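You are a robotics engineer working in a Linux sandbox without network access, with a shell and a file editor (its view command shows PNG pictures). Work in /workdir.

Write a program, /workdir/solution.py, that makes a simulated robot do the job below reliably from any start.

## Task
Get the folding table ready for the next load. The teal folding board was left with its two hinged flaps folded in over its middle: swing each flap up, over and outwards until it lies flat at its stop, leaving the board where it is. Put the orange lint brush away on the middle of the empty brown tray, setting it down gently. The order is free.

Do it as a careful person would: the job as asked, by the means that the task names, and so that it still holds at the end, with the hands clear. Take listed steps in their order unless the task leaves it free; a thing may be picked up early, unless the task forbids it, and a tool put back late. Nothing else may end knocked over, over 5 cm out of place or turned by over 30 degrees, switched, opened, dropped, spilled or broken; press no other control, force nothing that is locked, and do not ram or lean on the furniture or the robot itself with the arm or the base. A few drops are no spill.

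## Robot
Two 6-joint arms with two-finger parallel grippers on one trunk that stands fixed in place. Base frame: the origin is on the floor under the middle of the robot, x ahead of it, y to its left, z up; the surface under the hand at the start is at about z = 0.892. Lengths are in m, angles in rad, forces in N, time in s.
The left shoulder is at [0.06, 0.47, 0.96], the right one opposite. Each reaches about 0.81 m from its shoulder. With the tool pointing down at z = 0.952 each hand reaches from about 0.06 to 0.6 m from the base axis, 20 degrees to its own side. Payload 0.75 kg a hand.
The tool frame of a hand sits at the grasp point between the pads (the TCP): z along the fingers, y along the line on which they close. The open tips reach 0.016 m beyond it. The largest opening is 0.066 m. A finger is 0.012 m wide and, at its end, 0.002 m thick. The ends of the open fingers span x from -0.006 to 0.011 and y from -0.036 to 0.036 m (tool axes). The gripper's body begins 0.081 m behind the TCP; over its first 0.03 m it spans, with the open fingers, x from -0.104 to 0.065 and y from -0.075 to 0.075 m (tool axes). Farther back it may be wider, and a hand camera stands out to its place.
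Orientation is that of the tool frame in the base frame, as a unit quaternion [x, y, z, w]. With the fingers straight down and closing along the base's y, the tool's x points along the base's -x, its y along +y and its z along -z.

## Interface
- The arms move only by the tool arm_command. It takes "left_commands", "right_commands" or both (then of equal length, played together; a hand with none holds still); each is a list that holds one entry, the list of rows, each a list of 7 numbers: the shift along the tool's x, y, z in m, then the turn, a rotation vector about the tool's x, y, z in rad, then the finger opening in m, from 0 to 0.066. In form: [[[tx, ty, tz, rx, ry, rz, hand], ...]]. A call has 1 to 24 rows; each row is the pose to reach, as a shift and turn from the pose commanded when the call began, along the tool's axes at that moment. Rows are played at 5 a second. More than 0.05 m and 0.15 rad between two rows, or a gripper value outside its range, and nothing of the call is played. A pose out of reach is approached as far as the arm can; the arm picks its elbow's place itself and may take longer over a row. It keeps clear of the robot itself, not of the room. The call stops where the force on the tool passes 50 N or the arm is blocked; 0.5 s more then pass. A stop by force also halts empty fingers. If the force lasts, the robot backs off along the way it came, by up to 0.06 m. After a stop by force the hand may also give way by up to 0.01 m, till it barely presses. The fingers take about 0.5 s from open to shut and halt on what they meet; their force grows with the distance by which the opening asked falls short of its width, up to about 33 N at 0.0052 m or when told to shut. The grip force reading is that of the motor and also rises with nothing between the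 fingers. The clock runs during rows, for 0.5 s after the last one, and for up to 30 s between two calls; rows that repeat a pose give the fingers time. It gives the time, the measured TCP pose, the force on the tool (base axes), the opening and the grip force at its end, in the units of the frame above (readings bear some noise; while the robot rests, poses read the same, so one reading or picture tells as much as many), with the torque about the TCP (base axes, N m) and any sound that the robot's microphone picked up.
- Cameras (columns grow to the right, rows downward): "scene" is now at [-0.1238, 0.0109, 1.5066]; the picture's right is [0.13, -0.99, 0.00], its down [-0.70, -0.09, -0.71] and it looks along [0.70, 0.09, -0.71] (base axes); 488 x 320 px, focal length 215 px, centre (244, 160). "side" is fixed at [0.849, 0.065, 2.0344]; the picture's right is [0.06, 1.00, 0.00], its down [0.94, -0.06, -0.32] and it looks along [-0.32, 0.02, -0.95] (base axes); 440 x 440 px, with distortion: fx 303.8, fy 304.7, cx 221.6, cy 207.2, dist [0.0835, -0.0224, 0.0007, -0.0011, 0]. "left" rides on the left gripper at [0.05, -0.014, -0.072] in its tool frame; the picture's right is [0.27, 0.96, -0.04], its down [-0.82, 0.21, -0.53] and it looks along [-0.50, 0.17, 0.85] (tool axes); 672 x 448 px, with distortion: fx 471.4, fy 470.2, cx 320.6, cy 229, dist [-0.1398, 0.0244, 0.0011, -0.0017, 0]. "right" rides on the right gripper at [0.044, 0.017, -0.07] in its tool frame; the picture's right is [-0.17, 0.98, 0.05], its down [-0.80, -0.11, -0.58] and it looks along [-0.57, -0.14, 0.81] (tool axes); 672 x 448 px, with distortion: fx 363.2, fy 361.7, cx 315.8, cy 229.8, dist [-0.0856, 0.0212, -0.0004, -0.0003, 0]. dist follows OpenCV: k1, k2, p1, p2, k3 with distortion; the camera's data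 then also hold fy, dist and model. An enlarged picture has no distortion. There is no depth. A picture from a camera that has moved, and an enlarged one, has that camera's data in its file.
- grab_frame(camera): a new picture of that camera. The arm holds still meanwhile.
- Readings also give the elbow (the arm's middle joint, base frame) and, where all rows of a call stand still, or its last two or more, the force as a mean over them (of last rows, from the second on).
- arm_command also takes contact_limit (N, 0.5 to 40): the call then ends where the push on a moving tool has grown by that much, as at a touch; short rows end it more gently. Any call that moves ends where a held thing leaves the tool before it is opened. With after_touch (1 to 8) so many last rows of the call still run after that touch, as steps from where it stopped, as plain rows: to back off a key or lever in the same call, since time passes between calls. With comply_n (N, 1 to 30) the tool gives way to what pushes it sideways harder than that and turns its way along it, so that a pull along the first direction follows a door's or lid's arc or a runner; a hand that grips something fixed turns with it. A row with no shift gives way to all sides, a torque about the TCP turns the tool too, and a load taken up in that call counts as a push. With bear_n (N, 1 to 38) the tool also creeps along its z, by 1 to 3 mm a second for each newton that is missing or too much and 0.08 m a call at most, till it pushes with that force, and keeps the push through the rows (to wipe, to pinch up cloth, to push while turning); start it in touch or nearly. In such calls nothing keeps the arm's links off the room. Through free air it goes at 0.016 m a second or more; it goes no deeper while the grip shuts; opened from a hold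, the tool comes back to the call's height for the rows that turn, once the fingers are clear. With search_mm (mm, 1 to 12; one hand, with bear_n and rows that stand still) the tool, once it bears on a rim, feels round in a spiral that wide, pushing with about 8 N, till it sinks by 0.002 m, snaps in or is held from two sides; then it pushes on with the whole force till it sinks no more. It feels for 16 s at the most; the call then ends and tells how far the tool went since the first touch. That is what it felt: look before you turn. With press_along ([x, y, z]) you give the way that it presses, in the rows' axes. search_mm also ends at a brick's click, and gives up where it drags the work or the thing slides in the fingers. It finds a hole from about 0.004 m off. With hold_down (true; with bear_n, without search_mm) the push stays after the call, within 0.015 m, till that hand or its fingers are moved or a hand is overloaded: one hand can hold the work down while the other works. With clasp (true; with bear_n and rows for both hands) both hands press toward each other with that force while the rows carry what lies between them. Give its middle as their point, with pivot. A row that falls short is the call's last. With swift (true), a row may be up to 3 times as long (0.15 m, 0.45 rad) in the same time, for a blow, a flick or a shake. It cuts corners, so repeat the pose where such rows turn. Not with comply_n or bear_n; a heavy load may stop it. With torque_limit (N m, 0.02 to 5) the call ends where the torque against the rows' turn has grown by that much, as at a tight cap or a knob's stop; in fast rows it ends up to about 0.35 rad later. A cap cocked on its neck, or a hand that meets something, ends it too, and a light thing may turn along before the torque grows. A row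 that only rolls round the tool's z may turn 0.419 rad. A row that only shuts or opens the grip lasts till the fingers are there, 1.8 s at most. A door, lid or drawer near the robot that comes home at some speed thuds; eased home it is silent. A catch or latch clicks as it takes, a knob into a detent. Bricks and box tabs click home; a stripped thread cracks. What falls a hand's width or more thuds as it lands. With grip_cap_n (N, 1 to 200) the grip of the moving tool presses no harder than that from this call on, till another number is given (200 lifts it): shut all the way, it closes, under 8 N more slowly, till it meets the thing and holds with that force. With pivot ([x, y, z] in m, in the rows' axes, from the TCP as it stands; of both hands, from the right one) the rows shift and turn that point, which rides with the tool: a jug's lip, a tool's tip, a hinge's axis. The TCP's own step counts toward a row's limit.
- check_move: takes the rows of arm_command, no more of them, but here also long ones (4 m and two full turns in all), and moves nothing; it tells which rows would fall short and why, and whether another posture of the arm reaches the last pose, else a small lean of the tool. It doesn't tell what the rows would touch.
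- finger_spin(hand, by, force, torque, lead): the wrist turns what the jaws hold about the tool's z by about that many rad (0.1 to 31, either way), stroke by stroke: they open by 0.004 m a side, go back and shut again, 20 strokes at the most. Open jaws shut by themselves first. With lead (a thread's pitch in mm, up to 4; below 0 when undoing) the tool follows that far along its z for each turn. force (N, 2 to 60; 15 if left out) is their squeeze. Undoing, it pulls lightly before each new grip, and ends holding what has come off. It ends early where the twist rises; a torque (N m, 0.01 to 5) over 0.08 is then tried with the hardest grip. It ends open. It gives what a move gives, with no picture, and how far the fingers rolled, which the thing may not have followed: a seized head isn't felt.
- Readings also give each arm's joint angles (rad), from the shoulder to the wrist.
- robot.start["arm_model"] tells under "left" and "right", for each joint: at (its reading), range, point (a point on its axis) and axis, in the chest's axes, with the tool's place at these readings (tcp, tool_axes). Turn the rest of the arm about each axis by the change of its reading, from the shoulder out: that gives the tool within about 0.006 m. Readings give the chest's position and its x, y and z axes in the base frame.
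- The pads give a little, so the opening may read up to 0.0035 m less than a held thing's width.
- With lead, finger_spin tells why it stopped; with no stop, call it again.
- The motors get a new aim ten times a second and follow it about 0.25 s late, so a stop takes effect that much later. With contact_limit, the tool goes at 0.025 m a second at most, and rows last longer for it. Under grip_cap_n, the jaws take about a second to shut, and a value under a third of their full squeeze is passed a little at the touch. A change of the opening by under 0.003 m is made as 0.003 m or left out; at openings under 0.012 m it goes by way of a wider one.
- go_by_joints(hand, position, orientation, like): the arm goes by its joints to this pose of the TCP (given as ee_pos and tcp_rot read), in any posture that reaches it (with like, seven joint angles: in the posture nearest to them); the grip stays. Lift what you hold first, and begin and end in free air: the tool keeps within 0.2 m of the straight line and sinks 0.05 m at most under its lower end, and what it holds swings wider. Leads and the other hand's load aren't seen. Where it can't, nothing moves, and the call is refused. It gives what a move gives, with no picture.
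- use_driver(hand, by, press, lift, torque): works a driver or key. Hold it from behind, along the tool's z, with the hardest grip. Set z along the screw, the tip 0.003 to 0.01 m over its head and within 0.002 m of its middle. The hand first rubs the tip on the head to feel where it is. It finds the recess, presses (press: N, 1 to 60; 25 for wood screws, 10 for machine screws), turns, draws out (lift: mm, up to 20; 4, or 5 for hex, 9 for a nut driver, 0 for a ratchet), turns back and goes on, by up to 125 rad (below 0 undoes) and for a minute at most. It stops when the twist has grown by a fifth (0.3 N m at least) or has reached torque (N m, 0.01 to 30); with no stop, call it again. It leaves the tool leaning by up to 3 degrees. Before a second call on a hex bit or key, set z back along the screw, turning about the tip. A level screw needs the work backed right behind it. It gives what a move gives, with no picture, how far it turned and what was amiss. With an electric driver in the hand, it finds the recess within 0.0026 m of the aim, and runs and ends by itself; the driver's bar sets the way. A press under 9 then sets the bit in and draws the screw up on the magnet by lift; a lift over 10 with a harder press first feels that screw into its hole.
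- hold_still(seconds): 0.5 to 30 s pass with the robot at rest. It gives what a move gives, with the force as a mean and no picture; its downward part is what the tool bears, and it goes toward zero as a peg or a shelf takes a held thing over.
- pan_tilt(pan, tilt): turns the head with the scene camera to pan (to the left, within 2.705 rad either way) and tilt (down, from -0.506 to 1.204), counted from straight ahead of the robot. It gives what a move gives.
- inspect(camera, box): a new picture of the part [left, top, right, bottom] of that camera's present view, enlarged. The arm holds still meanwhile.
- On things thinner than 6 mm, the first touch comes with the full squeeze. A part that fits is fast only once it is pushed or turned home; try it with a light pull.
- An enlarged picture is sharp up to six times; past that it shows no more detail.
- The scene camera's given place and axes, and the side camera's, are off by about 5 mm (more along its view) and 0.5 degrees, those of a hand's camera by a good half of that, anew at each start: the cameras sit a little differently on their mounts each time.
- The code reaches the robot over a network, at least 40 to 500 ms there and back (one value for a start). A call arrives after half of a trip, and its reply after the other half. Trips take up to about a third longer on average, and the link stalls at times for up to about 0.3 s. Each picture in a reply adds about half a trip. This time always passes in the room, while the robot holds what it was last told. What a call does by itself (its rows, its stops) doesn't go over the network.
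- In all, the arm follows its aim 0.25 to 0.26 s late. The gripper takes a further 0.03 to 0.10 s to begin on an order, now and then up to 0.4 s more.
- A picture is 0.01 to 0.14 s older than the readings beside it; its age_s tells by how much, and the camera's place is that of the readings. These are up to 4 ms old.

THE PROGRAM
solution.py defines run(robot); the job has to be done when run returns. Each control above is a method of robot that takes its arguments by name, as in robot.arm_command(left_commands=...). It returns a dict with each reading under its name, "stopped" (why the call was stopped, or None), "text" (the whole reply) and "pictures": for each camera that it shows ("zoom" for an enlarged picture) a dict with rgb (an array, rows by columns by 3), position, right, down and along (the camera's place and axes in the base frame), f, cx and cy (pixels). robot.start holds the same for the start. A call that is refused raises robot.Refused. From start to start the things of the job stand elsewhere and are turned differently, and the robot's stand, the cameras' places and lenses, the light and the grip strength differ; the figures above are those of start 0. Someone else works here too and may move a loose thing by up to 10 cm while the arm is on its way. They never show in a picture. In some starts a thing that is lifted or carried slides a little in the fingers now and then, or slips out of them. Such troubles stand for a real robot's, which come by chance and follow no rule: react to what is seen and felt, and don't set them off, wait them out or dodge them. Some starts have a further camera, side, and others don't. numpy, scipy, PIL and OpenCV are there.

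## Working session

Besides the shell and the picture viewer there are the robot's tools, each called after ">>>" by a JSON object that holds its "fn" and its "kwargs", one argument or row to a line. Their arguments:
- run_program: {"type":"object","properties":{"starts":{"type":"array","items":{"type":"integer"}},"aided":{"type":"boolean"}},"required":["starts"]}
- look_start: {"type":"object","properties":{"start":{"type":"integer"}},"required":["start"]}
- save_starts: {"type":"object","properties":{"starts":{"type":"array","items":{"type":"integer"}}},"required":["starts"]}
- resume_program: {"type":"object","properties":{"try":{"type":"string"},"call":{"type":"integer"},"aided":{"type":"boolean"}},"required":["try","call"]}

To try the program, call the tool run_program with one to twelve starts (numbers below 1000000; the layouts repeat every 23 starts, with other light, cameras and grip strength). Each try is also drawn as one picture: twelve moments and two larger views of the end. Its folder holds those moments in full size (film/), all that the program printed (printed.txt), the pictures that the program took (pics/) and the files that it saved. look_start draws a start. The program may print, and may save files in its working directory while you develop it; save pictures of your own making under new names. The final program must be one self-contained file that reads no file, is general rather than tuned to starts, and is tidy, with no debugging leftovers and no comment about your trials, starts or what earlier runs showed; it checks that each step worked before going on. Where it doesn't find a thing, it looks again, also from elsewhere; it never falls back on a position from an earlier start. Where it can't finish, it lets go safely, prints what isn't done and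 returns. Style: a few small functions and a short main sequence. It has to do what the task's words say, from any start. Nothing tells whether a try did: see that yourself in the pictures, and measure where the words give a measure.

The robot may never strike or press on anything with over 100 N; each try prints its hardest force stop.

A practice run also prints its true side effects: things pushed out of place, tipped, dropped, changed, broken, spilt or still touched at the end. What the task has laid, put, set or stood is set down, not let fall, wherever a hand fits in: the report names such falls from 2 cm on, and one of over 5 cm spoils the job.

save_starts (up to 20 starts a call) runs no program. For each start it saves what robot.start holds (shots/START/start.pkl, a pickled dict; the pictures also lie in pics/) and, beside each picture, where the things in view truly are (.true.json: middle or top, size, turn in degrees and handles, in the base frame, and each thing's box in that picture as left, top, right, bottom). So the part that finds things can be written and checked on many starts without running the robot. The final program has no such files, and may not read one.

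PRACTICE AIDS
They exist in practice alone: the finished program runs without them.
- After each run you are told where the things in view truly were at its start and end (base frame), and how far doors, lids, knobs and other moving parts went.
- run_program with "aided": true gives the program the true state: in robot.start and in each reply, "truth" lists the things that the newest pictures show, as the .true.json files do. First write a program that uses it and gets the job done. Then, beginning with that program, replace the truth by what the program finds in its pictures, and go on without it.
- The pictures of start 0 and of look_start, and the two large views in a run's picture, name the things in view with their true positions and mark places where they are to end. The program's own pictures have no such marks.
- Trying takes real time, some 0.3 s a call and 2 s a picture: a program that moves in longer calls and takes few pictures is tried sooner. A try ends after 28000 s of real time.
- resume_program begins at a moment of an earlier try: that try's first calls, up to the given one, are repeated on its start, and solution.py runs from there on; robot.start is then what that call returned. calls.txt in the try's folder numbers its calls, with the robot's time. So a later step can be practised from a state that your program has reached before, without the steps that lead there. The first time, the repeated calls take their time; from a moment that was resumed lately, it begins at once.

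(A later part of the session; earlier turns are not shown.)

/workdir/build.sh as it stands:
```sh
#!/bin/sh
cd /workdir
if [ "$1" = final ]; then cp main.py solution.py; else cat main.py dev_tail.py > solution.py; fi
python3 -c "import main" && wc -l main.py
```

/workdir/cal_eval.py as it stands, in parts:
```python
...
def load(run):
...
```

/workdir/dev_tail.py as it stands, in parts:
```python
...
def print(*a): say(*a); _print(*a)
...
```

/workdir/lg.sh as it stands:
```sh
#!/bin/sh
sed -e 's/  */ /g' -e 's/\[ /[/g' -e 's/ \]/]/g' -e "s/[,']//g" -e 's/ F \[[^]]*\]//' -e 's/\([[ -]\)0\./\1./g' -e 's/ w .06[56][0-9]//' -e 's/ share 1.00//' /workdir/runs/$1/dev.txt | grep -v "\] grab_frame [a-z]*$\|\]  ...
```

>>> {"fn": "run_program", "kwargs": {
  "starts": [53,47,51],
  "aided": true
}}

```text
start 53: the program ran to its end; ended at 182 s after 134 calls; force stops 0; side effects: none; picture: runs/025_start53/film.png
truly, at the start (base frame, m): folding board right flap middle [0.772, 0.065, 0.89], turned to 140.8 degrees (shut 0.0, open 160.0); folding board left flap middle [0.771, 0.13, 0.874], turned to 160.0 degrees (shut 0.0, open 160.0); lint brush middle [0.369, -0.011, 0.851], turned 179.0 degrees; amenity tray middle [0.362, -0.243, 0.841], turned 129.0 degrees; sock pair middle [0.397, 0.255, 0.844]; sock pair middle [0.399, 0.397, 0.844]; room key card middle [0.568, -0.156, 0.835], turned -81.0 degrees; room key card middle [0.536, -0.31, 0.835], turned -92.0 degrees
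truly, at the end (base frame, m): folding board right flap middle [0.772, 0.065, 0.89], turned to 140.8 degrees (shut 0.0, open 160.0); folding board left flap middle [0.771, 0.13, 0.874], turned to 160.0 degrees (shut 0.0, open 160.0); lint brush middle [0.367, -0.242, 0.858], turned 128.0 degrees; amenity tray middle [0.365, -0.242, 0.841], turned 128.0 degrees; sock pair middle [0.399, 0.397, 0.844]
truly, parts that move: folding board right flap turns from 0 (shut) to 160 (open) degrees: 140.8 at the start, 140.8 to 140.8 on the way, 140.8 at the end; folding board left flap turns from 0 (shut) to 160 (open) degrees: 160 at the start, 160 to 160 on the way, 160 at the end
Trouble: test drop 0.0.
Trouble: test drop 0.012.
Trouble: test drop -0.01.

start 47: the program ran to its end; ended at 229 s after 144 calls; force stops 0; side effects: none; picture: runs/025_start47/film.png
truly, at the start (base frame, m): folding board right flap middle [0.815, 0.069, 0.852], turned to 140.8 degrees (shut 0.0, open 160.0); folding board left flap middle [0.813, 0.129, 0.837], turned to 160.0 degrees (shut 0.0, open 160.0); lint brush middle [0.442, -0.004, 0.819], turned 172.0 degrees; amenity tray middle [0.442, -0.182, 0.808], turned -172.0 degrees; sock pair middle [0.446, 0.243, 0.81]; sock pair middle [0.444, 0.381, 0.81]; room key card middle [0.65, -0.13, 0.801], turned -106.0 degrees; dosing cup middle [0.702, -0.153, 0.834], turned 128.0 degrees; room key card middle [0.655, -0.336, 0.801], turned -100.0 degrees
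truly, at the end (base frame, m): folding board right flap middle [0.815, 0.069, 0.852], turned to 140.8 degrees (shut 0.0, open 160.0); folding board left flap middle [0.813, 0.129, 0.837], turned to 160.0 degrees (shut 0.0, open 160.0); lint brush middle [0.447, -0.183, 0.823], turned -172.0 degrees; amenity tray middle [0.445, -0.181, 0.808], turned -172.0 degrees
truly, parts that move: folding board right flap turns from 0 (shut) to 160 (open) degrees: 140.8 at the start, 140.8 to 140.8 on the way, 140.8 at the end; folding board left flap turns from 0 (shut) to 160 (open) degrees: 160 at the start, 160 to 160 on the way, 160 at the end
Trouble: test drop 0.0.
Trouble: test drop 0.012.
Trouble: test drop -0.01.

start 51: the program ran to its end; ended at 205 s after 139 calls; force stops 0; side effects: none; picture: runs/025_start51/film.png
truly, at the start (base frame, m): folding board right flap middle [0.846, 0.353, 0.971], turned to 140.8 degrees (shut 0.0, open 160.0); folding board left flap middle [0.838, 0.426, 0.952], turned to 160.0 degrees (shut 0.0, open 160.0); lint brush middle [0.345, 0.308, 0.928], turned 165.0 degrees; amenity tray middle [0.518, 0.067, 0.916], turned -71.0 degrees; sock pair middle [0.414, 0.523, 0.918]; sock pair middle [0.401, 0.679, 0.918]
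truly, at the end (base frame, m): folding board right flap middle [0.846, 0.353, 0.971], turned to 140.8 degrees (shut 0.0, open 160.0); folding board left flap middle [0.838, 0.426, 0.952], turned to 160.0 degrees (shut 0.0, open 160.0); lint brush middle [0.527, 0.056, 0.932], turned 108.0 degrees; amenity tray middle [0.524, 0.058, 0.916], turned -71.0 degrees; sock pair middle [0.414, 0.523, 0.918]; sock pair middle [0.401, 0.679, 0.918]
truly, parts that move: folding board right flap turns from 0 (shut) to 160 (open) degrees: 140.8 at the start, 140.8 to 140.8 on the way, 140.8 at the end; folding board left flap turns from 0 (shut) to 160 (open) degrees: 160 at the start, 160 to 160 on the way, 160 at the end
Trouble: test drop 0.0.
Trouble: test drop 0.012.
Trouble: the tray is out of reach.
```

```bash
cd /workdir && ./lg.sh 025_start51 | grep -n "DROP\|Trouble\|PLAN\|match brush\|HANG\|lint" | cut -c1-200 | head -80
```

```text
1: [1] t=3 l [.245 .471 1.259] err [-1.4 .4 2.7] (right (140.8 [.851 .304])) (left (160.0 [.831 .489])) (lint ([.345 .308 .928] 165.0 0)) (amenity ([.518 .067 .916] -71.0 0))
16: match brush [.3478 .3104 .9078] yaw -15.6 size .1273 cost .6
17: match brush [.3462 .3088 .9078] yaw -14.8 size .1306 cost 4.0
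18:PLAN grasp tray [.5192 .0675 .9078] .24 left [-. . 2.7416]
21: match brush [.3474 .3075 .9078] yaw -14.5 size .1330 cost 1.8
23: match brush [.349 .3071 .9078] yaw -14.5 size .1323 cost 8.2 share .99
28:PLAN carry -14/0.0 -13/0.0 -20/0.0 -25/0.0 -32/0.0 -39/0.0 -46/0.0 -54/0.0 -62/0.0 -71/0.0
29: [40] grab_frame left (lint ([.346 .309 .928] 165.0 0))
30: HANG 27.9 true 27.3 cost 48.5 share .42 [9. -2. -1. -9.]
31: [41] t=69 l [.35 .307 .979] err [-1.1 .6 -3.5] w .0481 (lint ([.345 .31 .967] 165.0 0))
32: [42] grab_frame left (lint ([.345 .31 .968] 165.0 0))
33: HANG 27.9 true 27.0 cost 60.0 share .61 [6. -1. -1. -7.]
34: [43] t=70 l [.35 .307 .979] err [-1.8 .7 -2.7] w .0481 (lint ([.344 .309 .968] 167.0 0))
35: HANG 29.7 true 27.9 cost 59.4 share .42 [10. 1. -2. -58.]
36: [46] t=78 l [.482 .172 .981] err [-.7 1.7 -1.4] w .0481 (lint ([.416 .24 .971] 139.0 1)) (dosing ([.831 .088 .947] 111.0 0)) (lint ([.481 .179 .971] 108.0 1))
37:DROP .0 .11097437041078043
38: [49] grab_frame left (lint ([.472 .194 .939] 119.0 11)) (amenity ([.518 .066 .916] -71.0 0)) (lint ([.476 .194 .939] 109.0 10))
39: HANG 57.3 true 60.5 cost 71.7 share .67 [-1. 2. -30. 94.]
40: [50] t=83 l [.483 .173 .974] err [2.1 -1.6 6.] w .0481 (lint ([.479 .192 .939] 109.0 11)) (amenity ([.519 .064 .916] -71.0 0))
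41: [51] t=85 l [.483 .173 .97] err [3.6 -1.9 9.] w .0481 (lint ([.48 .192 .939] 109.0 11)) (amenity ([.52 .063 .915] -71.0 0))
43:Trouble: test drop .0.
44: [54] t=91 l [.421 .224 1.11] err [2.2 2. -1.1] (lint ([.474 .192 .939] 108.0 11)) (amenity ([.521 .063 .916] -71.0 0)) (lint ([.462 .191 .938] 108.0 10))
45: [56] grab_frame scene (lint ([.455 .19 .938] 107.0 10)) (lint ([.454 .19 .938] 107.0 10))
47: [57] inspect scene (lint ([.453 .19 .938] 107.0 10))
49: [58] grab_frame scene (lint ([.452 .19 .938] 107.0 10))
51: match brush [.4632 .1946 .9078] yaw -60.9 size .1306 cost .9
52: [59] inspect scene (lint ([.45 .19 .938] 107.0 10))
53: match brush [.4478 .1851 .9078] yaw -75.1 size .1322 PITCH -.2 cost 5.7
54:PLAN grasp tray [.5221 .0634 .9078] .24 left [-. . 2.7416]
55: [61] t=102 l [.438 .223 1.077] err [-.8 2.2 .6] (lint ([.432 .187 .938] 105.0 9)) (lint ([.429 .186 .938] 105.0 9))
57: match brush [.4286 .1845 .9078] yaw -75.1 size .1300 PITCH -.2 cost 15.0 share .92
59: match brush [.428 .1858 .9078] yaw -75.4 size .1304 PITCH -.2 cost 10.5 share .97
64:PLAN carry -75/0.0 -83/0.0 -82/0.0 -80/0.0 -78/0.0 -77/0.0 -76/0.0 -74/0.0 -72/0.0 -71/0.0
65: [71] grab_frame left (lint ([.429 .186 .938] 105.0 10))
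66: HANG 39.8 true 28.1 cost 25.2 share .77 [4. -9. -1. -39.]
67: [72] t=115 l [.427 .191 .991] err [-2.2 .1 -3.9] w .0481 (lint ([.427 .186 .978] 105.0 9))
68: [73] grab_frame left (lint ([.427 .186 .978] 104.0 9))
69: HANG 39.2 true 28.2 cost 10.8 share .91 [3. -7. -1. -25.]
70: [74] t=119 l [.482 .179 .99] err [.1 2. -1.1] w .0481 (lint ([.484 .176 .979] 109.0 2))
71:DROP .012 .11078121987151819
72:Trouble: test drop .012.
73: [77] t=125 l [.416 .232 1.119] err [3.3 1.2 -1.2] (lint ([.479 .19 .939] 123.0 11)) (amenity ([.521 .062 .916] -71.0 0)) (lint ([.487 .199 .938] 124.0 10)) (lint ([.5 .209 .938] 125.0 9))
74: [79] grab_frame scene (lint ([.505 .213 .938] 126.0 9)) (lint ([.506 .213 .938] 126.0 9))
76: [80] inspect scene (lint ([.507 .214 .938] 126.0 9))
78: [81] grab_frame scene (lint ([.508 .215 .938] 126.0 9))
79: match brush [.5155 .2193 .9078] yaw -45.7 size .1356 cost 2.1
80: match brush [.5064 .2104 .9078] yaw -57.4 size .1311 PITCH -.2 cost 6.1
81:PLAN grasp tray [.5222 .0629 .9078] .24 left [-. . 2.7416]
84: match brush [.5064 .2154 .9078] yaw -54.8 size .1304 PITCH -.2 cost 8.9 share .99
86: match brush [.5061 .2157 .9078] yaw -54.6 size .1292 PITCH -.2 cost 16.9 share .96
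91: [94] grab_frame left (lint ([.509 .214 .938] 126.0 9))
92: HANG 36.8 true 27.6 cost 63.0 share .48 [4. -4. 2. 5.]
94: [96] t=149 l [.504 .22 .942] err [1. -.7 3.8] w .0481 (lint ([.51 .214 .938] 126.0 9)) (amenity ([.521 .061 .916] -71.0 0))
95: [97] t=150 l [.504 .22 .938] err [2.4 -1.2 7.9] w .0481 (lint ([.511 .213 .938] 126.0 9)) (amenity ([.522 .061 .916] -71.0 0))
97:Trouble: the tray is out of reach.
98: [100] t=156 l [.429 .268 1.061] err [2.6 2.5 -1.5] (lint ([.512 .213 .938] 126.0 9)) (amenity ([.522 .06 .916] -71.0 0))
101: match brush [.5206 .217 .9078] yaw -44.6 size .1356 cost .2
102: match brush [.5107 .2086 .9078] yaw -57.0 size .1311 PITCH -.2 cost 5.8
103:PLAN grasp tray [.5241 .0611 .9078] .24 left [-. . 2.7416]
106: match brush [.5105 .2139 .9078] yaw -54.4 size .1301 PITCH -.2 cost 9.4 share .99
108: match brush [.5107 .2135 .9078] yaw -54.2 size .1294 PITCH -.2 cost 17.0 share .96
113:PLAN carry -54/0.0 -64/0.0 -65/0.0 -67/0.0 -68/0.0 -69/0.0 -70/0.0 -71/0.0 -71/0.0 -71/0.0
114: [117] grab_frame left (lint ([.512 .212 .938] 126.0 9))
115: HANG 38.1 true 29.0 cost 48.1 share .69 [. -4. 1. -39.]
116: [118] t=180 l [.508 .216 .989] err [-.6 .1 -5.2] w .0483 (lint ([.511 .211 .974] 126.0 9))
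117: [119] grab_frame left (lint ([.511 .211 .975] 126.0 9))
118: HANG 37.0 true 28.2 cost 52.0 share .57 [-. -4. 1. -32.]
119: [121] t=187 l [.524 .061 .988] err [-.5 1.1 -2.3] w .0483 (lint ([.498 .133 .975] 111.0 4)) (lint ([.526 .058 .974] 109.0 4))
121: [123] inspect scene (lint ([.526 .058 .975] 109.0 4))
123: HANG 30.2 true 29.9 cost 16.9 share .93 [4. -5. -3. -26.]
124: [125] t=192 l [.524 .062 .946] err [-.1 -.9 .7] w .0483 (lint ([.525 .057 .936] 109.0 4))
125: [126] t=193 l [.524 .062 .942] err [. -1.5 2.8] w .0481 (lint ([.526 .056 .935] 108.0 3)) (amenity ([.523 .06 .916] -71.0 0))
126: [127] t=195 l [.524 .062 .938] err [.9 -2.3 5.5] w .0481 (lint ([.526 .056 .933] 108.0 2)) (amenity ([.524 .059 .916] -71.0 0))
127: [128] t=196 l [.524 .06 .944] err [.5 -.3 -.4] w .0481 (lint ([.527 .056 .933] 108.0 2))
128: [130] t=201 l [.475 .112 1.107] err [1.2 -.8 -1.4] (lint ([.527 .056 .932] 108.0 0)) (amenity ([.524 .058 .916] -71.0 0))
132: match brush [.5366 .057 .9078] yaw -71.8 size .1267 cost 1.0
133: match brush [.5307 .0569 .9078] yaw -71.9 size .1337 cost 4.3
136: match brush [.5284 .0564 .9122] yaw -71.8 size .1307 cost .2
137: match brush [.526 .0566 .9122] yaw -71.9 size .1328 cost 3.2
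```

View /workdir/runs/025_start47/film.png

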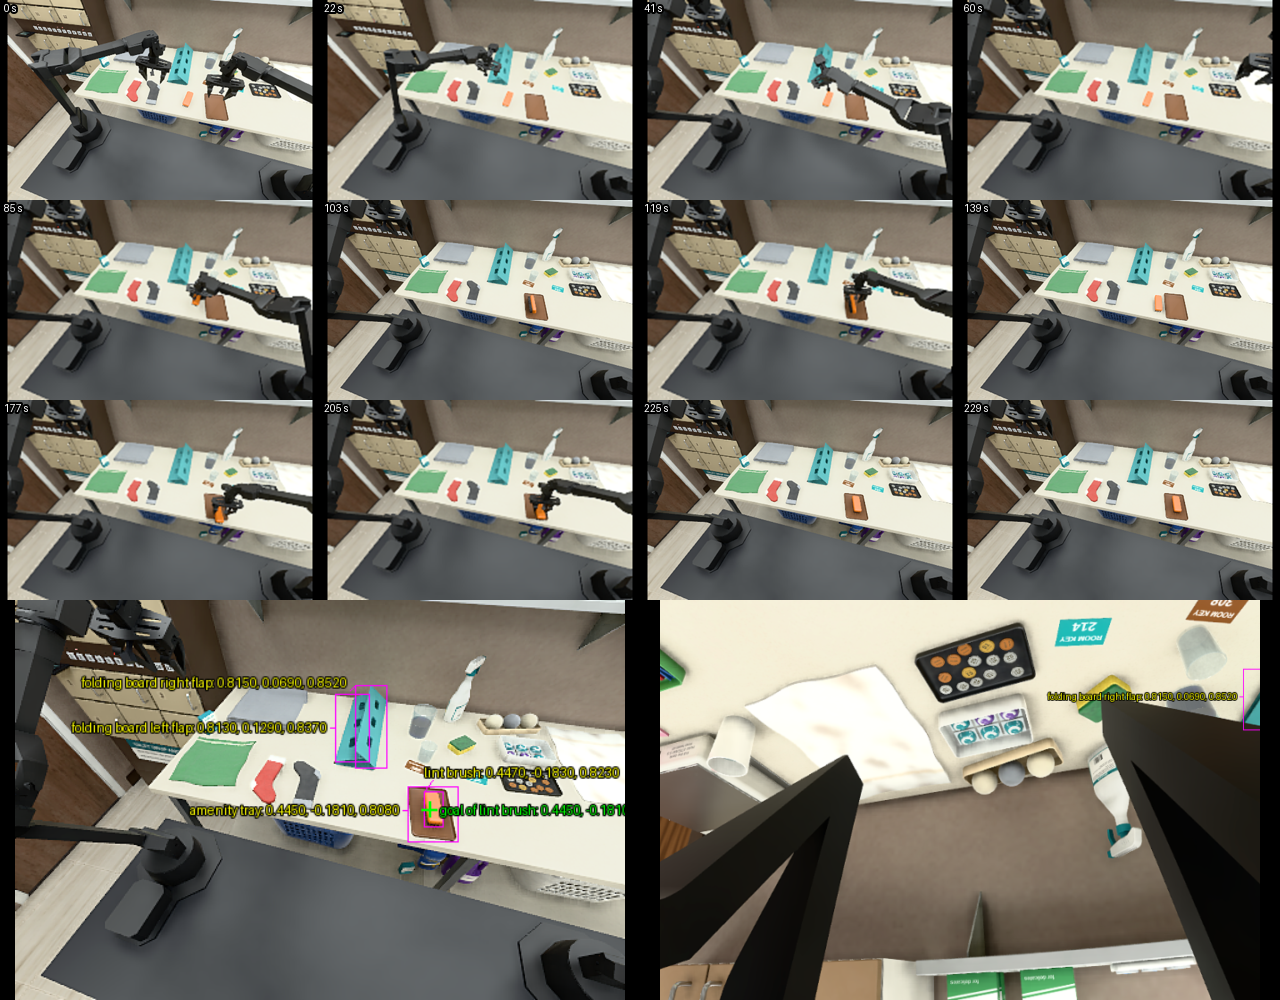

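```bash
cd /workdir && ./build.sh && cp main.py main_025.py
```

```text
937 main.py
```

>>> {"fn": "run_program", "kwargs": {
  "starts": [57,59,62,63,64,65,69,70,71,72,73,74],
  "aided": true
}}

```text
start 57: the program ran to its end; ended at 258 s after 130 calls; force stops 0; side effects: none; picture: runs/026_start57/film.png
truly, at the start (base frame, m): folding board right flap middle [0.827, 0.078, 0.932], turned to 140.8 degrees (shut 0.0, open 160.0); folding board left flap middle [0.828, 0.141, 0.916], turned to 160.0 degrees (shut 0.0, open 160.0); lint brush middle [0.513, 0.011, 0.895], turned -137.0 degrees; amenity tray middle [0.447, -0.231, 0.884], turned -88.0 degrees; sock pair middle [0.436, 0.289, 0.887]; sock pair middle [0.443, 0.439, 0.887]; room key card middle [0.573, -0.163, 0.878], turned -83.0 degrees
truly, at the end (base frame, m): folding board right flap middle [0.827, -0.024, 0.881], turned to -0.0 degrees (shut 0.0, open 160.0); folding board left flap middle [0.832, 0.254, 0.881], turned to -0.0 degrees (shut 0.0, open 160.0); lint brush middle [0.45, -0.23, 0.898], turned 92.0 degrees; amenity tray middle [0.447, -0.231, 0.884], turned -88.0 degrees; sock pair middle [0.443, 0.439, 0.887]; sock pair middle [0.436, 0.289, 0.887]
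truly, parts that move: folding board right flap turns from 0 (shut) to 160 (open) degrees: 140.8 at the start, -0 to 140.8 on the way, -0 at the end; folding board left flap turns from 0 (shut) to 160 (open) degrees: 160 at the start, -0 to 160 on the way, -0 at the end
Trouble: the brush is no longer where it was.
   [122] t=250.0 arm_command ['heard: thud']

start 59: the program ran to its end; ended at 193 s after 106 calls; force stops 0; side effects: none; picture: runs/026_start59/film.png
truly, at the start (base frame, m): folding board right flap middle [0.805, 0.331, 0.967], turned to 140.8 degrees (shut 0.0, open 160.0); folding board left flap middle [0.804, 0.396, 0.95], turned to 160.0 degrees (shut 0.0, open 160.0); lint brush middle [0.406, 0.375, 0.93], turned -124.0 degrees; amenity tray middle [0.348, -0.047, 0.918], turned -94.0 degrees; sock pair middle [0.398, 0.533, 0.921]; sock pair middle [0.4, 0.687, 0.921]; laundry token middle [0.596, -0.378, 0.916], turned 101.0 degrees; laundry token middle [0.587, -0.321, 0.916], turned 107.0 degrees; laundry token middle [0.601, -0.347, 0.916], turned -112.0 degrees; laundry token middle [0.635, -0.38, 0.916], turned -44.0 degrees; dollar coin middle [0.593, -0.28, 0.916], turned 122.0 degrees; quarter coin middle [0.617, -0.311, 0.916], turned 137.0 degrees; coin tray middle [0.628, -0.311, 0.918], turned 91.0 degrees; dollar coin middle [0.64, -0.331, 0.916], turned -81.0 degrees; quarter coin middle [0.666, -0.39, 0.916], turned -155.0 degrees; laundry token middle [0.601, -0.244, 0.916], turned 179.0 degrees
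truly, at the end (base frame, m): folding board right flap middle [0.809, 0.221, 0.914], turned to -0.0 degrees (shut 0.0, open 160.0); folding board left flap middle [0.801, 0.509, 0.914], turned to -0.0 degrees (shut 0.0, open 160.0); lint brush middle [0.347, -0.052, 0.934], turned 86.0 degrees; amenity tray middle [0.348, -0.047, 0.918], turned -94.0 degrees; sock pair middle [0.392, 0.533, 0.921]; sock pair middle [0.4, 0.687, 0.921]; laundry token middle [0.596, -0.378, 0.916], turned 101.0 degrees
truly, parts that move: folding board right flap turns from 0 (shut) to 160 (open) degrees: 140.8 at the start, -0 to 140.8 on the way, -0 at the end; folding board left flap turns from 0 (shut) to 160 (open) degrees: 160 at the start, -0 to 160 on the way, -0 at the end
   [80] t=135.7 arm_command ['heard: thud']
   [98] t=185.5 arm_command ['heard: thud']

start 62: the program ran to its end; ended at 224 s after 106 calls; force stops 0; side effects: none; picture: runs/026_start62/film.png
truly, at the start (base frame, m): folding board right flap middle [0.744, 0.114, 0.839], turned to 140.8 degrees (shut 0.0, open 160.0); folding board left flap middle [0.739, 0.171, 0.824], turned to 160.0 degrees (shut 0.0, open 160.0); lint brush middle [0.344, 0.007, 0.807], turned 167.0 degrees; amenity tray middle [0.419, -0.269, 0.796], turned 169.0 degrees; room key card middle [0.52, -0.13, 0.79], turned -95.0 degrees; sock pair middle [0.372, 0.267, 0.798]; room key card middle [0.593, -0.252, 0.79], turned -43.0 degrees; sock pair middle [0.364, 0.403, 0.798]; dosing cup middle [0.656, -0.166, 0.821], turned 78.0 degrees
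truly, at the end (base frame, m): folding board right flap middle [0.761, 0.025, 0.793], turned to -0.0 degrees (shut 0.0, open 160.0); folding board left flap middle [0.743, 0.278, 0.793], turned to -0.0 degrees (shut 0.0, open 160.0); lint brush middle [0.421, -0.272, 0.81], turned 168.0 degrees; amenity tray middle [0.419, -0.269, 0.796], turned 169.0 degrees
truly, parts that move: folding board right flap turns from 0 (shut) to 160 (open) degrees: 140.8 at the start, -0 to 140.8 on the way, -0 at the end; folding board left flap turns from 0 (shut) to 160 (open) degrees: 160 at the start, -0 to 160 on the way, -0 at the end

start 63: the program ran to its end; ended at 273 s after 149 calls; force stops 0; side effects: none; picture: runs/026_start63/film.png
truly, at the start (base frame, m): folding board right flap middle [0.814, -0.004, 0.881], turned to 140.8 degrees (shut 0.0, open 160.0); folding board left flap middle [0.821, 0.056, 0.866], turned to 160.0 degrees (shut 0.0, open 160.0); lint brush middle [0.516, 0.093, 0.847], turned -3.0 degrees; amenity tray middle [0.386, -0.266, 0.836], turned 62.0 degrees; sock pair middle [0.468, 0.228, 0.838]; sock pair middle [0.488, 0.368, 0.838]; room key card middle [0.546, -0.235, 0.83], turned -105.0 degrees
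truly, at the end (base frame, m): folding board right flap middle [0.803, -0.102, 0.832], turned to -0.0 degrees (shut 0.0, open 160.0); folding board left flap middle [0.834, 0.164, 0.832], turned to -0.0 degrees (shut 0.0, open 160.0); lint brush middle [0.39, -0.264, 0.852], turned 63.0 degrees; amenity tray middle [0.386, -0.266, 0.836], turned 62.0 degrees
truly, parts that move: folding board right flap turns from 0 (shut) to 160 (open) degrees: 140.8 at the start, -0 to 140.8 on the way, -0 at the end; folding board left flap turns from 0 (shut) to 160 (open) degrees: 160 at the start, -0 to 160 on the way, -0 at the end
   [123] t=212.2 arm_command ['heard: thud']
   [141] t=265.2 arm_command ['heard: thud']

start 64: the program ran to its end; ended at 205 s after 108 calls; force stops 0; side effects: none; picture: runs/026_start64/film.png
truly, at the start (base frame, m): folding board right flap middle [0.81, 0.075, 0.858], turned to 140.8 degrees (shut 0.0, open 160.0); folding board left flap middle [0.814, 0.14, 0.841], turned to 160.0 degrees (shut 0.0, open 160.0); lint brush middle [0.508, -0.003, 0.82], turned 177.0 degrees; amenity tray middle [0.368, -0.271, 0.809], turned 68.0 degrees; room key card middle [0.542, -0.144, 0.803], turned -164.0 degrees; sock pair middle [0.463, 0.284, 0.811]; dosing cup middle [0.672, -0.095, 0.833], turned 56.0 degrees; room key card middle [0.651, -0.3, 0.803], turned -115.0 degrees; laundry token middle [0.587, -0.4, 0.807], turned 179.0 degrees
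truly, at the end (base frame, m): folding board right flap middle [0.81, -0.039, 0.806], turned to -0.0 degrees (shut 0.0, open 160.0); folding board left flap middle [0.822, 0.247, 0.806], turned to -0.0 degrees (shut 0.0, open 160.0); lint brush middle [0.369, -0.272, 0.824], turned -112.0 degrees; amenity tray middle [0.369, -0.27, 0.809], turned 68.0 degrees
truly, parts that move: folding board right flap turns from 0 (shut) to 160 (open) degrees: 140.8 at the start, -0 to 140.8 on the way, -0 at the end; folding board left flap turns from 0 (shut) to 160 (open) degrees: 160 at the start, -0 to 160 on the way, -0 at the end
   [82] t=145.2 arm_command ['heard: thud']
   [100] t=198.1 arm_command ['heard: thud']

start 65: the program ran to its end; ended at 303 s after 157 calls; force stops 0; side effects: none; picture: runs/026_start65/film.png
truly, at the start (base frame, m): folding board right flap middle [0.837, 0.045, 0.881], turned to 140.8 degrees (shut 0.0, open 160.0); folding board left flap middle [0.844, 0.106, 0.866], turned to 160.0 degrees (shut 0.0, open 160.0); lint brush middle [0.471, 0.151, 0.846], turned 157.0 degrees; amenity tray middle [0.389, -0.246, 0.835], turned -151.0 degrees; sock pair middle [0.489, 0.274, 0.837]; room key card middle [0.618, -0.212, 0.829], turned -111.0 degrees; sock pair middle [0.507, 0.414, 0.837]; dosing cup middle [0.691, -0.142, 0.865], turned 100.0 degrees; room key card middle [0.648, -0.315, 0.829], turned -88.0 degrees
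truly, at the end (base frame, m): folding board right flap middle [0.836, -0.058, 0.832], turned to -0.0 degrees (shut 0.0, open 160.0); folding board left flap middle [0.857, 0.211, 0.832], turned to -0.0 degrees (shut 0.0, open 160.0); lint brush middle [0.392, -0.245, 0.85], turned -150.0 degrees; amenity tray middle [0.39, -0.246, 0.835], turned -151.0 degrees
truly, parts that move: folding board right flap turns from 0 (shut) to 160 (open) degrees: 140.8 at the start, -0 to 140.8 on the way, -0 at the end; folding board left flap turns from 0 (shut) to 160 (open) degrees: 160 at the start, -0 to 160 on the way, -0 at the end
Trouble: the brush is no longer where it was.
   [131] t=241.2 arm_command ['heard: thud']
   [149] t=294.5 arm_command ['heard: thud']

start 69: the program ran to its end; ended at 253 s after 126 calls; force stops 0; side effects: none; picture: runs/026_start69/film.png
truly, at the start (base frame, m): folding board right flap middle [0.839, 0.339, 0.948], turned to 140.8 degrees (shut 0.0, open 160.0); folding board left flap middle [0.837, 0.405, 0.931], turned to 160.0 degrees (shut 0.0, open 160.0); lint brush middle [0.512, 0.216, 0.911], turned -95.0 degrees; amenity tray middle [0.409, -0.02, 0.899], turned 145.0 degrees; sock pair middle [0.435, 0.536, 0.901]; laundry token middle [0.64, -0.359, 0.897], turned 103.0 degrees
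truly, at the end (base frame, m): folding board right flap middle [0.842, 0.235, 0.895], turned to -0.0 degrees (shut 0.0, open 160.0); folding board left flap middle [0.838, 0.525, 0.895], turned to -0.0 degrees (shut 0.0, open 160.0); lint brush middle [0.405, -0.022, 0.916], turned 145.0 degrees; amenity tray middle [0.409, -0.02, 0.899], turned 145.0 degrees; sock pair middle [0.431, 0.536, 0.901]; sock pair middle [0.436, 0.688, 0.901]
truly, parts that move: folding board right flap turns from 0 (shut) to 160 (open) degrees: 140.8 at the start, -0 to 140.8 on the way, -0 at the end; folding board left flap turns from 0 (shut) to 160 (open) degrees: 160 at the start, -0 to 160 on the way, -0 at the end
Trouble: the brush is no longer where it was.
   [118] t=244.9 arm_command ['heard: thud']

start 70: the program ran to its end; ended at 248 s after 122 calls; force stops 0; side effects: none; picture: runs/026_start70/film.png
truly, at the start (base frame, m): folding board right flap middle [0.815, 0.069, 0.852], turned to 140.8 degrees (shut 0.0, open 160.0); folding board left flap middle [0.813, 0.129, 0.837], turned to 160.0 degrees (shut 0.0, open 160.0); lint brush middle [0.442, -0.004, 0.819], turned 172.0 degrees; amenity tray middle [0.442, -0.182, 0.808], turned -172.0 degrees; sock pair middle [0.446, 0.243, 0.81]; sock pair middle [0.444, 0.381, 0.81]
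truly, at the end (base frame, m): folding board right flap middle [0.82, -0.025, 0.804], turned to -0.0 degrees (shut 0.0, open 160.0); folding board left flap middle [0.814, 0.239, 0.804], turned to -0.0 degrees (shut 0.0, open 160.0); lint brush middle [0.438, -0.182, 0.823], turned -172.0 degrees; amenity tray middle [0.443, -0.181, 0.808], turned -172.0 degrees
truly, parts that move: folding board right flap turns from 0 (shut) to 160 (open) degrees: 140.8 at the start, -0 to 140.8 on the way, -0 at the end; folding board left flap turns from 0 (shut) to 160 (open) degrees: 160 at the start, -0 to 160 on the way, -0 at the end
   [94] t=184.4 arm_command ['heard: thud']
   [112] t=236.8 arm_command ['heard: thud']
Trouble: it found no way there; nothing moved.

start 71: the program ran to its end; ended at 274 s after 122 calls; force stops 0; side effects: none; picture: runs/026_start71/film.png
truly, at the start (base frame, m): folding board right flap middle [0.805, 0.154, 0.865], turned to 140.8 degrees (shut 0.0, open 160.0); folding board left flap middle [0.797, 0.217, 0.849], turned to 160.0 degrees (shut 0.0, open 160.0); lint brush middle [0.461, 0.042, 0.829], turned -86.0 degrees; amenity tray middle [0.501, -0.252, 0.818], turned -16.0 degrees; sock pair middle [0.418, 0.3, 0.819]; sock pair middle [0.405, 0.439, 0.819]; room key card middle [0.592, -0.114, 0.811], turned -131.0 degrees
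truly, at the end (base frame, m): folding board right flap middle [0.821, 0.05, 0.814], turned to -0.0 degrees (shut 0.0, open 160.0); folding board left flap middle [0.784, 0.327, 0.814], turned to -0.0 degrees (shut 0.0, open 160.0); lint brush middle [0.504, -0.255, 0.833], turned 165.0 degrees; amenity tray middle [0.501, -0.252, 0.818], turned -16.0 degrees; sock pair middle [0.405, 0.439, 0.819]
truly, parts that move: folding board right flap turns from 0 (shut) to 160 (open) degrees: 140.8 at the start, -0 to 140.8 on the way, -0 at the end; folding board left flap turns from 0 (shut) to 160 (open) degrees: 160 at the start, -0 to 160 on the way, -0 at the end

start 72: the program ran to its end; ended at 192 s after 104 calls; force stops 0; side effects: none; picture: runs/026_start72/film.png
truly, at the start (base frame, m): folding board right flap middle [0.804, -0.463, 0.985], turned to 140.8 degrees (shut 0.0, open 160.0); folding board left flap middle [0.809, -0.391, 0.967], turned to 160.0 degrees (shut 0.0, open 160.0); lint brush middle [0.406, -0.514, 0.941], turned -128.0 degrees; amenity tray middle [0.416, -0.763, 0.93], turned -104.0 degrees; sock pair middle [0.411, -0.217, 0.933]; face cloth middle [0.49, 0.205, 0.926], its own corners [[0.643, 0.065, 0.926], [0.632, 0.342, 0.926], [0.35, 0.337, 0.929], [0.361, 0.06, 0.926]], 100% lying open; room key card middle [0.557, -0.685, 0.924], turned -100.0 degrees
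truly, at the end (base frame, m): folding board right flap middle [0.794, -0.579, 0.927], turned to -0.0 degrees (shut 0.0, open 160.0); folding board left flap middle [0.818, -0.261, 0.927], turned to -0.0 degrees (shut 0.0, open 160.0); lint brush middle [0.419, -0.768, 0.945], turned -104.0 degrees; amenity tray middle [0.416, -0.764, 0.93], turned -104.0 degrees; sock pair middle [0.388, -0.233, 0.933]
truly, parts that move: folding board right flap turns from 0 (shut) to 160 (open) degrees: 140.8 at the start, -0 to 140.8 on the way, -0 at the end; folding board left flap turns from 0 (shut) to 160 (open) degrees: 160 at the start, -0 to 160 on the way, -0 at the end
   [96] t=184.4 arm_command ['heard: thud']

start 73: the program ran to its end; ended at 248 s after 120 calls; force stops 0; side effects: none; picture: runs/026_start73/film.png
truly, at the start (base frame, m): folding board right flap middle [0.792, -0.038, 0.867], turned to 140.8 degrees (shut 0.0, open 160.0); folding board left flap middle [0.798, 0.024, 0.851], turned to 160.0 degrees (shut 0.0, open 160.0); lint brush middle [0.5, -0.053, 0.831], turned -88.0 degrees; amenity tray middle [0.366, -0.297, 0.82], turned 42.0 degrees; sock pair middle [0.452, 0.186, 0.821]; sock pair middle [0.47, 0.322, 0.821]; room key card middle [0.594, -0.206, 0.813], turned -80.0 degrees
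truly, at the end (base frame, m): folding board right flap middle [0.784, -0.139, 0.816], turned to -0.0 degrees (shut 0.0, open 160.0); folding board left flap middle [0.813, 0.137, 0.816], turned to -0.0 degrees (shut 0.0, open 160.0); lint brush middle [0.369, -0.301, 0.834], turned 42.0 degrees; amenity tray middle [0.366, -0.297, 0.82], turned 42.0 degrees
truly, parts that move: folding board right flap turns from 0 (shut) to 160 (open) degrees: 140.8 at the start, -0 to 140.8 on the way, -0 at the end; folding board left flap turns from 0 (shut) to 160 (open) degrees: 160 at the start, -0 to 160 on the way, -0 at the end
   [94] t=182.9 arm_command ['heard: thud']
   [112] t=239.0 arm_command ['heard: thud']

start 74: the program ran to its end; ended at 233 s after 104 calls; force stops 0; side effects: none; picture: runs/026_start74/film.png
truly, at the start (base frame, m): folding board right flap middle [0.846, 0.353, 0.971], turned to 140.8 degrees (shut 0.0, open 160.0); folding board left flap middle [0.838, 0.426, 0.952], turned to 160.0 degrees (shut 0.0, open 160.0); lint brush middle [0.345, 0.308, 0.928], turned 165.0 degrees; amenity tray middle [0.518, 0.067, 0.916], turned -71.0 degrees; sock pair middle [0.414, 0.523, 0.918]
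truly, at the end (base frame, m): folding board right flap middle [0.863, 0.232, 0.912], turned to -0.0 degrees (shut 0.0, open 160.0); folding board left flap middle [0.824, 0.555, 0.912], turned to -0.0 degrees (shut 0.0, open 160.0); lint brush middle [0.512, 0.069, 0.932], turned 112.0 degrees; amenity tray middle [0.51, 0.068, 0.916], turned -68.0 degrees; sock pair middle [0.393, 0.515, 0.918]; sock pair middle [0.401, 0.679, 0.918]
truly, parts that move: folding board right flap turns from 0 (shut) to 160 (open) degrees: 140.8 at the start, -0 to 140.8 on the way, -0 at the end; folding board left flap turns from 0 (shut) to 160 (open) degrees: 160 at the start, -0 to 160 on the way, -0 at the end
   [78] t=162.4 arm_command ['heard: thud']
   [96] t=221.9 arm_command ['heard: thud']
```

```bash
cd /workdir && python3 sm.py 026 | cut -c1-260
```

```text
026_start57 F36 cal ['0.99'] board [ 2. -0.] -0.0deg brush [3. 1.] | r:l+1/^:2.1 r:r+1/e:2.5 l:l-1/e:9.3 | tr tr | fails 1 
026_start59 F32 cal ['0.98'] board [ 0. -4.] 1.0deg brush [-1. -5.] sock:6mm/0 | r:l+1/e:3.5 l:l-1/e:5.5 | tl | fails 1 
026_start62 F36 cal ['0.99'] board [11.  3.] -0.8deg brush [ 2. -3.] | r:l+1/e:8.9 l:l+1/e:10.5 | tr | fails 1 
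026_start63 F38 cal ['0.97'] board [ 1. -1.] 0.4deg brush [4. 2.] sock:4mm/0 | r:l+1/^:3.2 r:r+1/e:2.5 l:l-1/e:11.0 | tr sl tr | fails 2 
026_start64 F36 cal ['0.99'] board [  3. -10.] 1.0deg brush [ 0. -2.] sock:13mm/0 cup:31mm/-6 | r:l+1/E:8.6 l:l-1/e:10.5 | tr | fails 1 
026_start65 F38 cal ['0.99'] board [ 5. -5.] 1.5deg brush [2. 1.] | r:l+1/^:3.2 r:r+1/e:3.0 l:l-1/e:10.3 | tr sl tr tr | fails 2 
026_start69 F36 cal ['0.99'] board [2. 2.] -0.7deg brush [-4. -2.] sock:4mm/0 cup:11mm/4 pod:61mm/0 | r:l+1/e:3.4 l:l-1/e:5.6 | tl tl | fails 1 
026_start70 F32 cal ['1.00'] board [3. 2.] -1.1deg brush [-5. -1.] sock:6mm/0 | r:l+1/^:2.2 r:r-1/e:3.1 l:l-1/e:11.5 | tr | fails 1 
026_start71 F31 cal ['0.99'] board [ 2. -4.] 0.3deg brush [ 3. -3.] sock:11mm/0 | r:l+1/^:1.9 r:r+1/e:4.1 l:l-1/e:10.2 | tr | fails 1 
026_start72 F33 cal ['0.97'] board [-1.  1.] -0.0deg brush [ 3. -4.] sock:28mm/0 | r:r+1/e:3.7 l:r-1/e:5.5 | tr | fails 1 
026_start73 F34 cal ['1.00'] board [3. 1.] -0.8deg brush [ 3. -4.] sock:6mm/0 | r:l+1/^:2.6 r:r-1/e:2.7 l:l-1/e:11.3 | tr | fails 1 
026_start74 F35 cal ['0.99'] board [ 2. -3.] 1.0deg brush [2. 1.] tray:8mm/3 sock:22mm/0 | r:l+1/E:5.9 l:l-1/E:6.6 | tl | fails 1 [('tray', 0.76)]
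```

```bash
cd /workdir && cat > t_land.py <<'E'
import pickle,sys,glob,numpy as np
for d in sorted(sum([glob.glob('runs/%s*'%a) for a in sys.argv[1:]],[])):
    L=pickle.load(open(d+'/log.pkl','rb'));prev={};o=[]
    for k,kw,r in L:
        if isinstance(r,dict) and 'truth' in r:
            for t in r['truth']:
                if 'flap' in t['name']:
                    n=t['name'].split()[-2]
                    if prev.get(n,0)>0.3 and t['now']<=0.3: o.append('%s %.1f%s'%(n[0],prev[n],' THUD' if 'thud' in r['text'] else ''))
                    prev[n]=t['now']
    print(d[5:],o)
E
python3 t_land.py 026; python3 - <<'E'
import pickle
L=pickle.load(open('/workdir/runs/026_start69/log.pkl','rb'))
s=set()
for k,kw,r in L:
    if isinstance(r,dict):
        for t in r.get('truth',[]):
            if 'pod' in t['name']: s.add((t['name'],tuple(t['centre'])))
print(sorted(s))
E
grep "PLAN swing" runs/026_start{59,62,71,74}/dev.txt | sed 's/yaw\/dip.* \([-0-9]*\/[0-9]*\) open/\1 open/' | cut -c1-200
```

```text
026_start57 ['r 10.2', 'l 9.3 THUD']
026_start59 ['r 7.0 THUD', 'l 8.2 THUD']
026_start62 ['r 11.6', 'l 11.6']
026_start63 ['r 10.0 THUD', 'l 10.2 THUD']
026_start64 ['r 16.0 THUD', 'l 10.0 THUD']
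026_start65 ['r 9.3 THUD', 'l 7.7 THUD']
026_start69 ['r 6.4', 'l 8.3 THUD']
026_start70 ['r 10.5 THUD', 'l 10.9 THUD']
026_start71 ['r 9.1', 'l 3.2']
026_start72 ['r 6.6', 'l 7.6 THUD']
026_start73 ['r 10.6 THUD', 'l 9.4 THUD']
026_start74 ['r 10.6 THUD', 'l 6.1 THUD']
[('detergent pod', (0.811, -0.232, 0.907)), ('detergent pod', (0.872, -0.23, 0.907))]
runs/026_start59/dev.txt:PLAN swing right l+1/e:3.5 l+1/E:3.9 l+1/s:5.2 l+1/^:1.5 28/46 open 53 tips [0. 0. 0.]
runs/026_start59/dev.txt:PLAN swing left l-1/e:5.5 l-1/E:5.7 l-1/s:6.9 l+1/e:8.6 -28/46 open 53 tips [0. 0. 5.]
runs/026_start62/dev.txt:PLAN swing right l+1/e:8.9 l+1/E:9.4 l+1/^:2.5 l-1/^:5.1 -23/46 open 56 tips [0. 0. 0.]
runs/026_start62/dev.txt:PLAN swing left l+1/e:10.5 l-1/e:12.1 l+1/E:12.2 l+1/^:6.1 20/46 open 52 tips [0. 0. 0.]
runs/026_start71/dev.txt:PLAN swing right l+1/^:1.9 l+1/E:9.9 l+1/e:11.3 l-1/^:4.2 -63/57 open 30 tips [109. 113. 138.]
runs/026_start71/dev.txt:PLAN swing right r+1/e:4.1 r-1/e:4.3 r+1/E:6.0 r-1/E:6.3 22/46 open 50 tips [0. 0. 0.]
runs/026_start71/dev.txt:PLAN swing left l-1/e:10.2 l+1/e:10.2 l+1/E:11.1 l-1/s:12.5 -45/46 open 63 tips [0. 0. 0.]
runs/026_start74/dev.txt:PLAN swing right l+1/E:5.9 l+1/e:8.2 l+1/^:1.7 l+1/s:11.3 -18/46 open 55 tips [0. 2. 0.]
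runs/026_start74/dev.txt:PLAN swing left l-1/E:6.6 l-1/e:6.9 l-1/s:7.1 l+1/E:9.0 -35/40 open 61 tips [0. 2. 0.]
```

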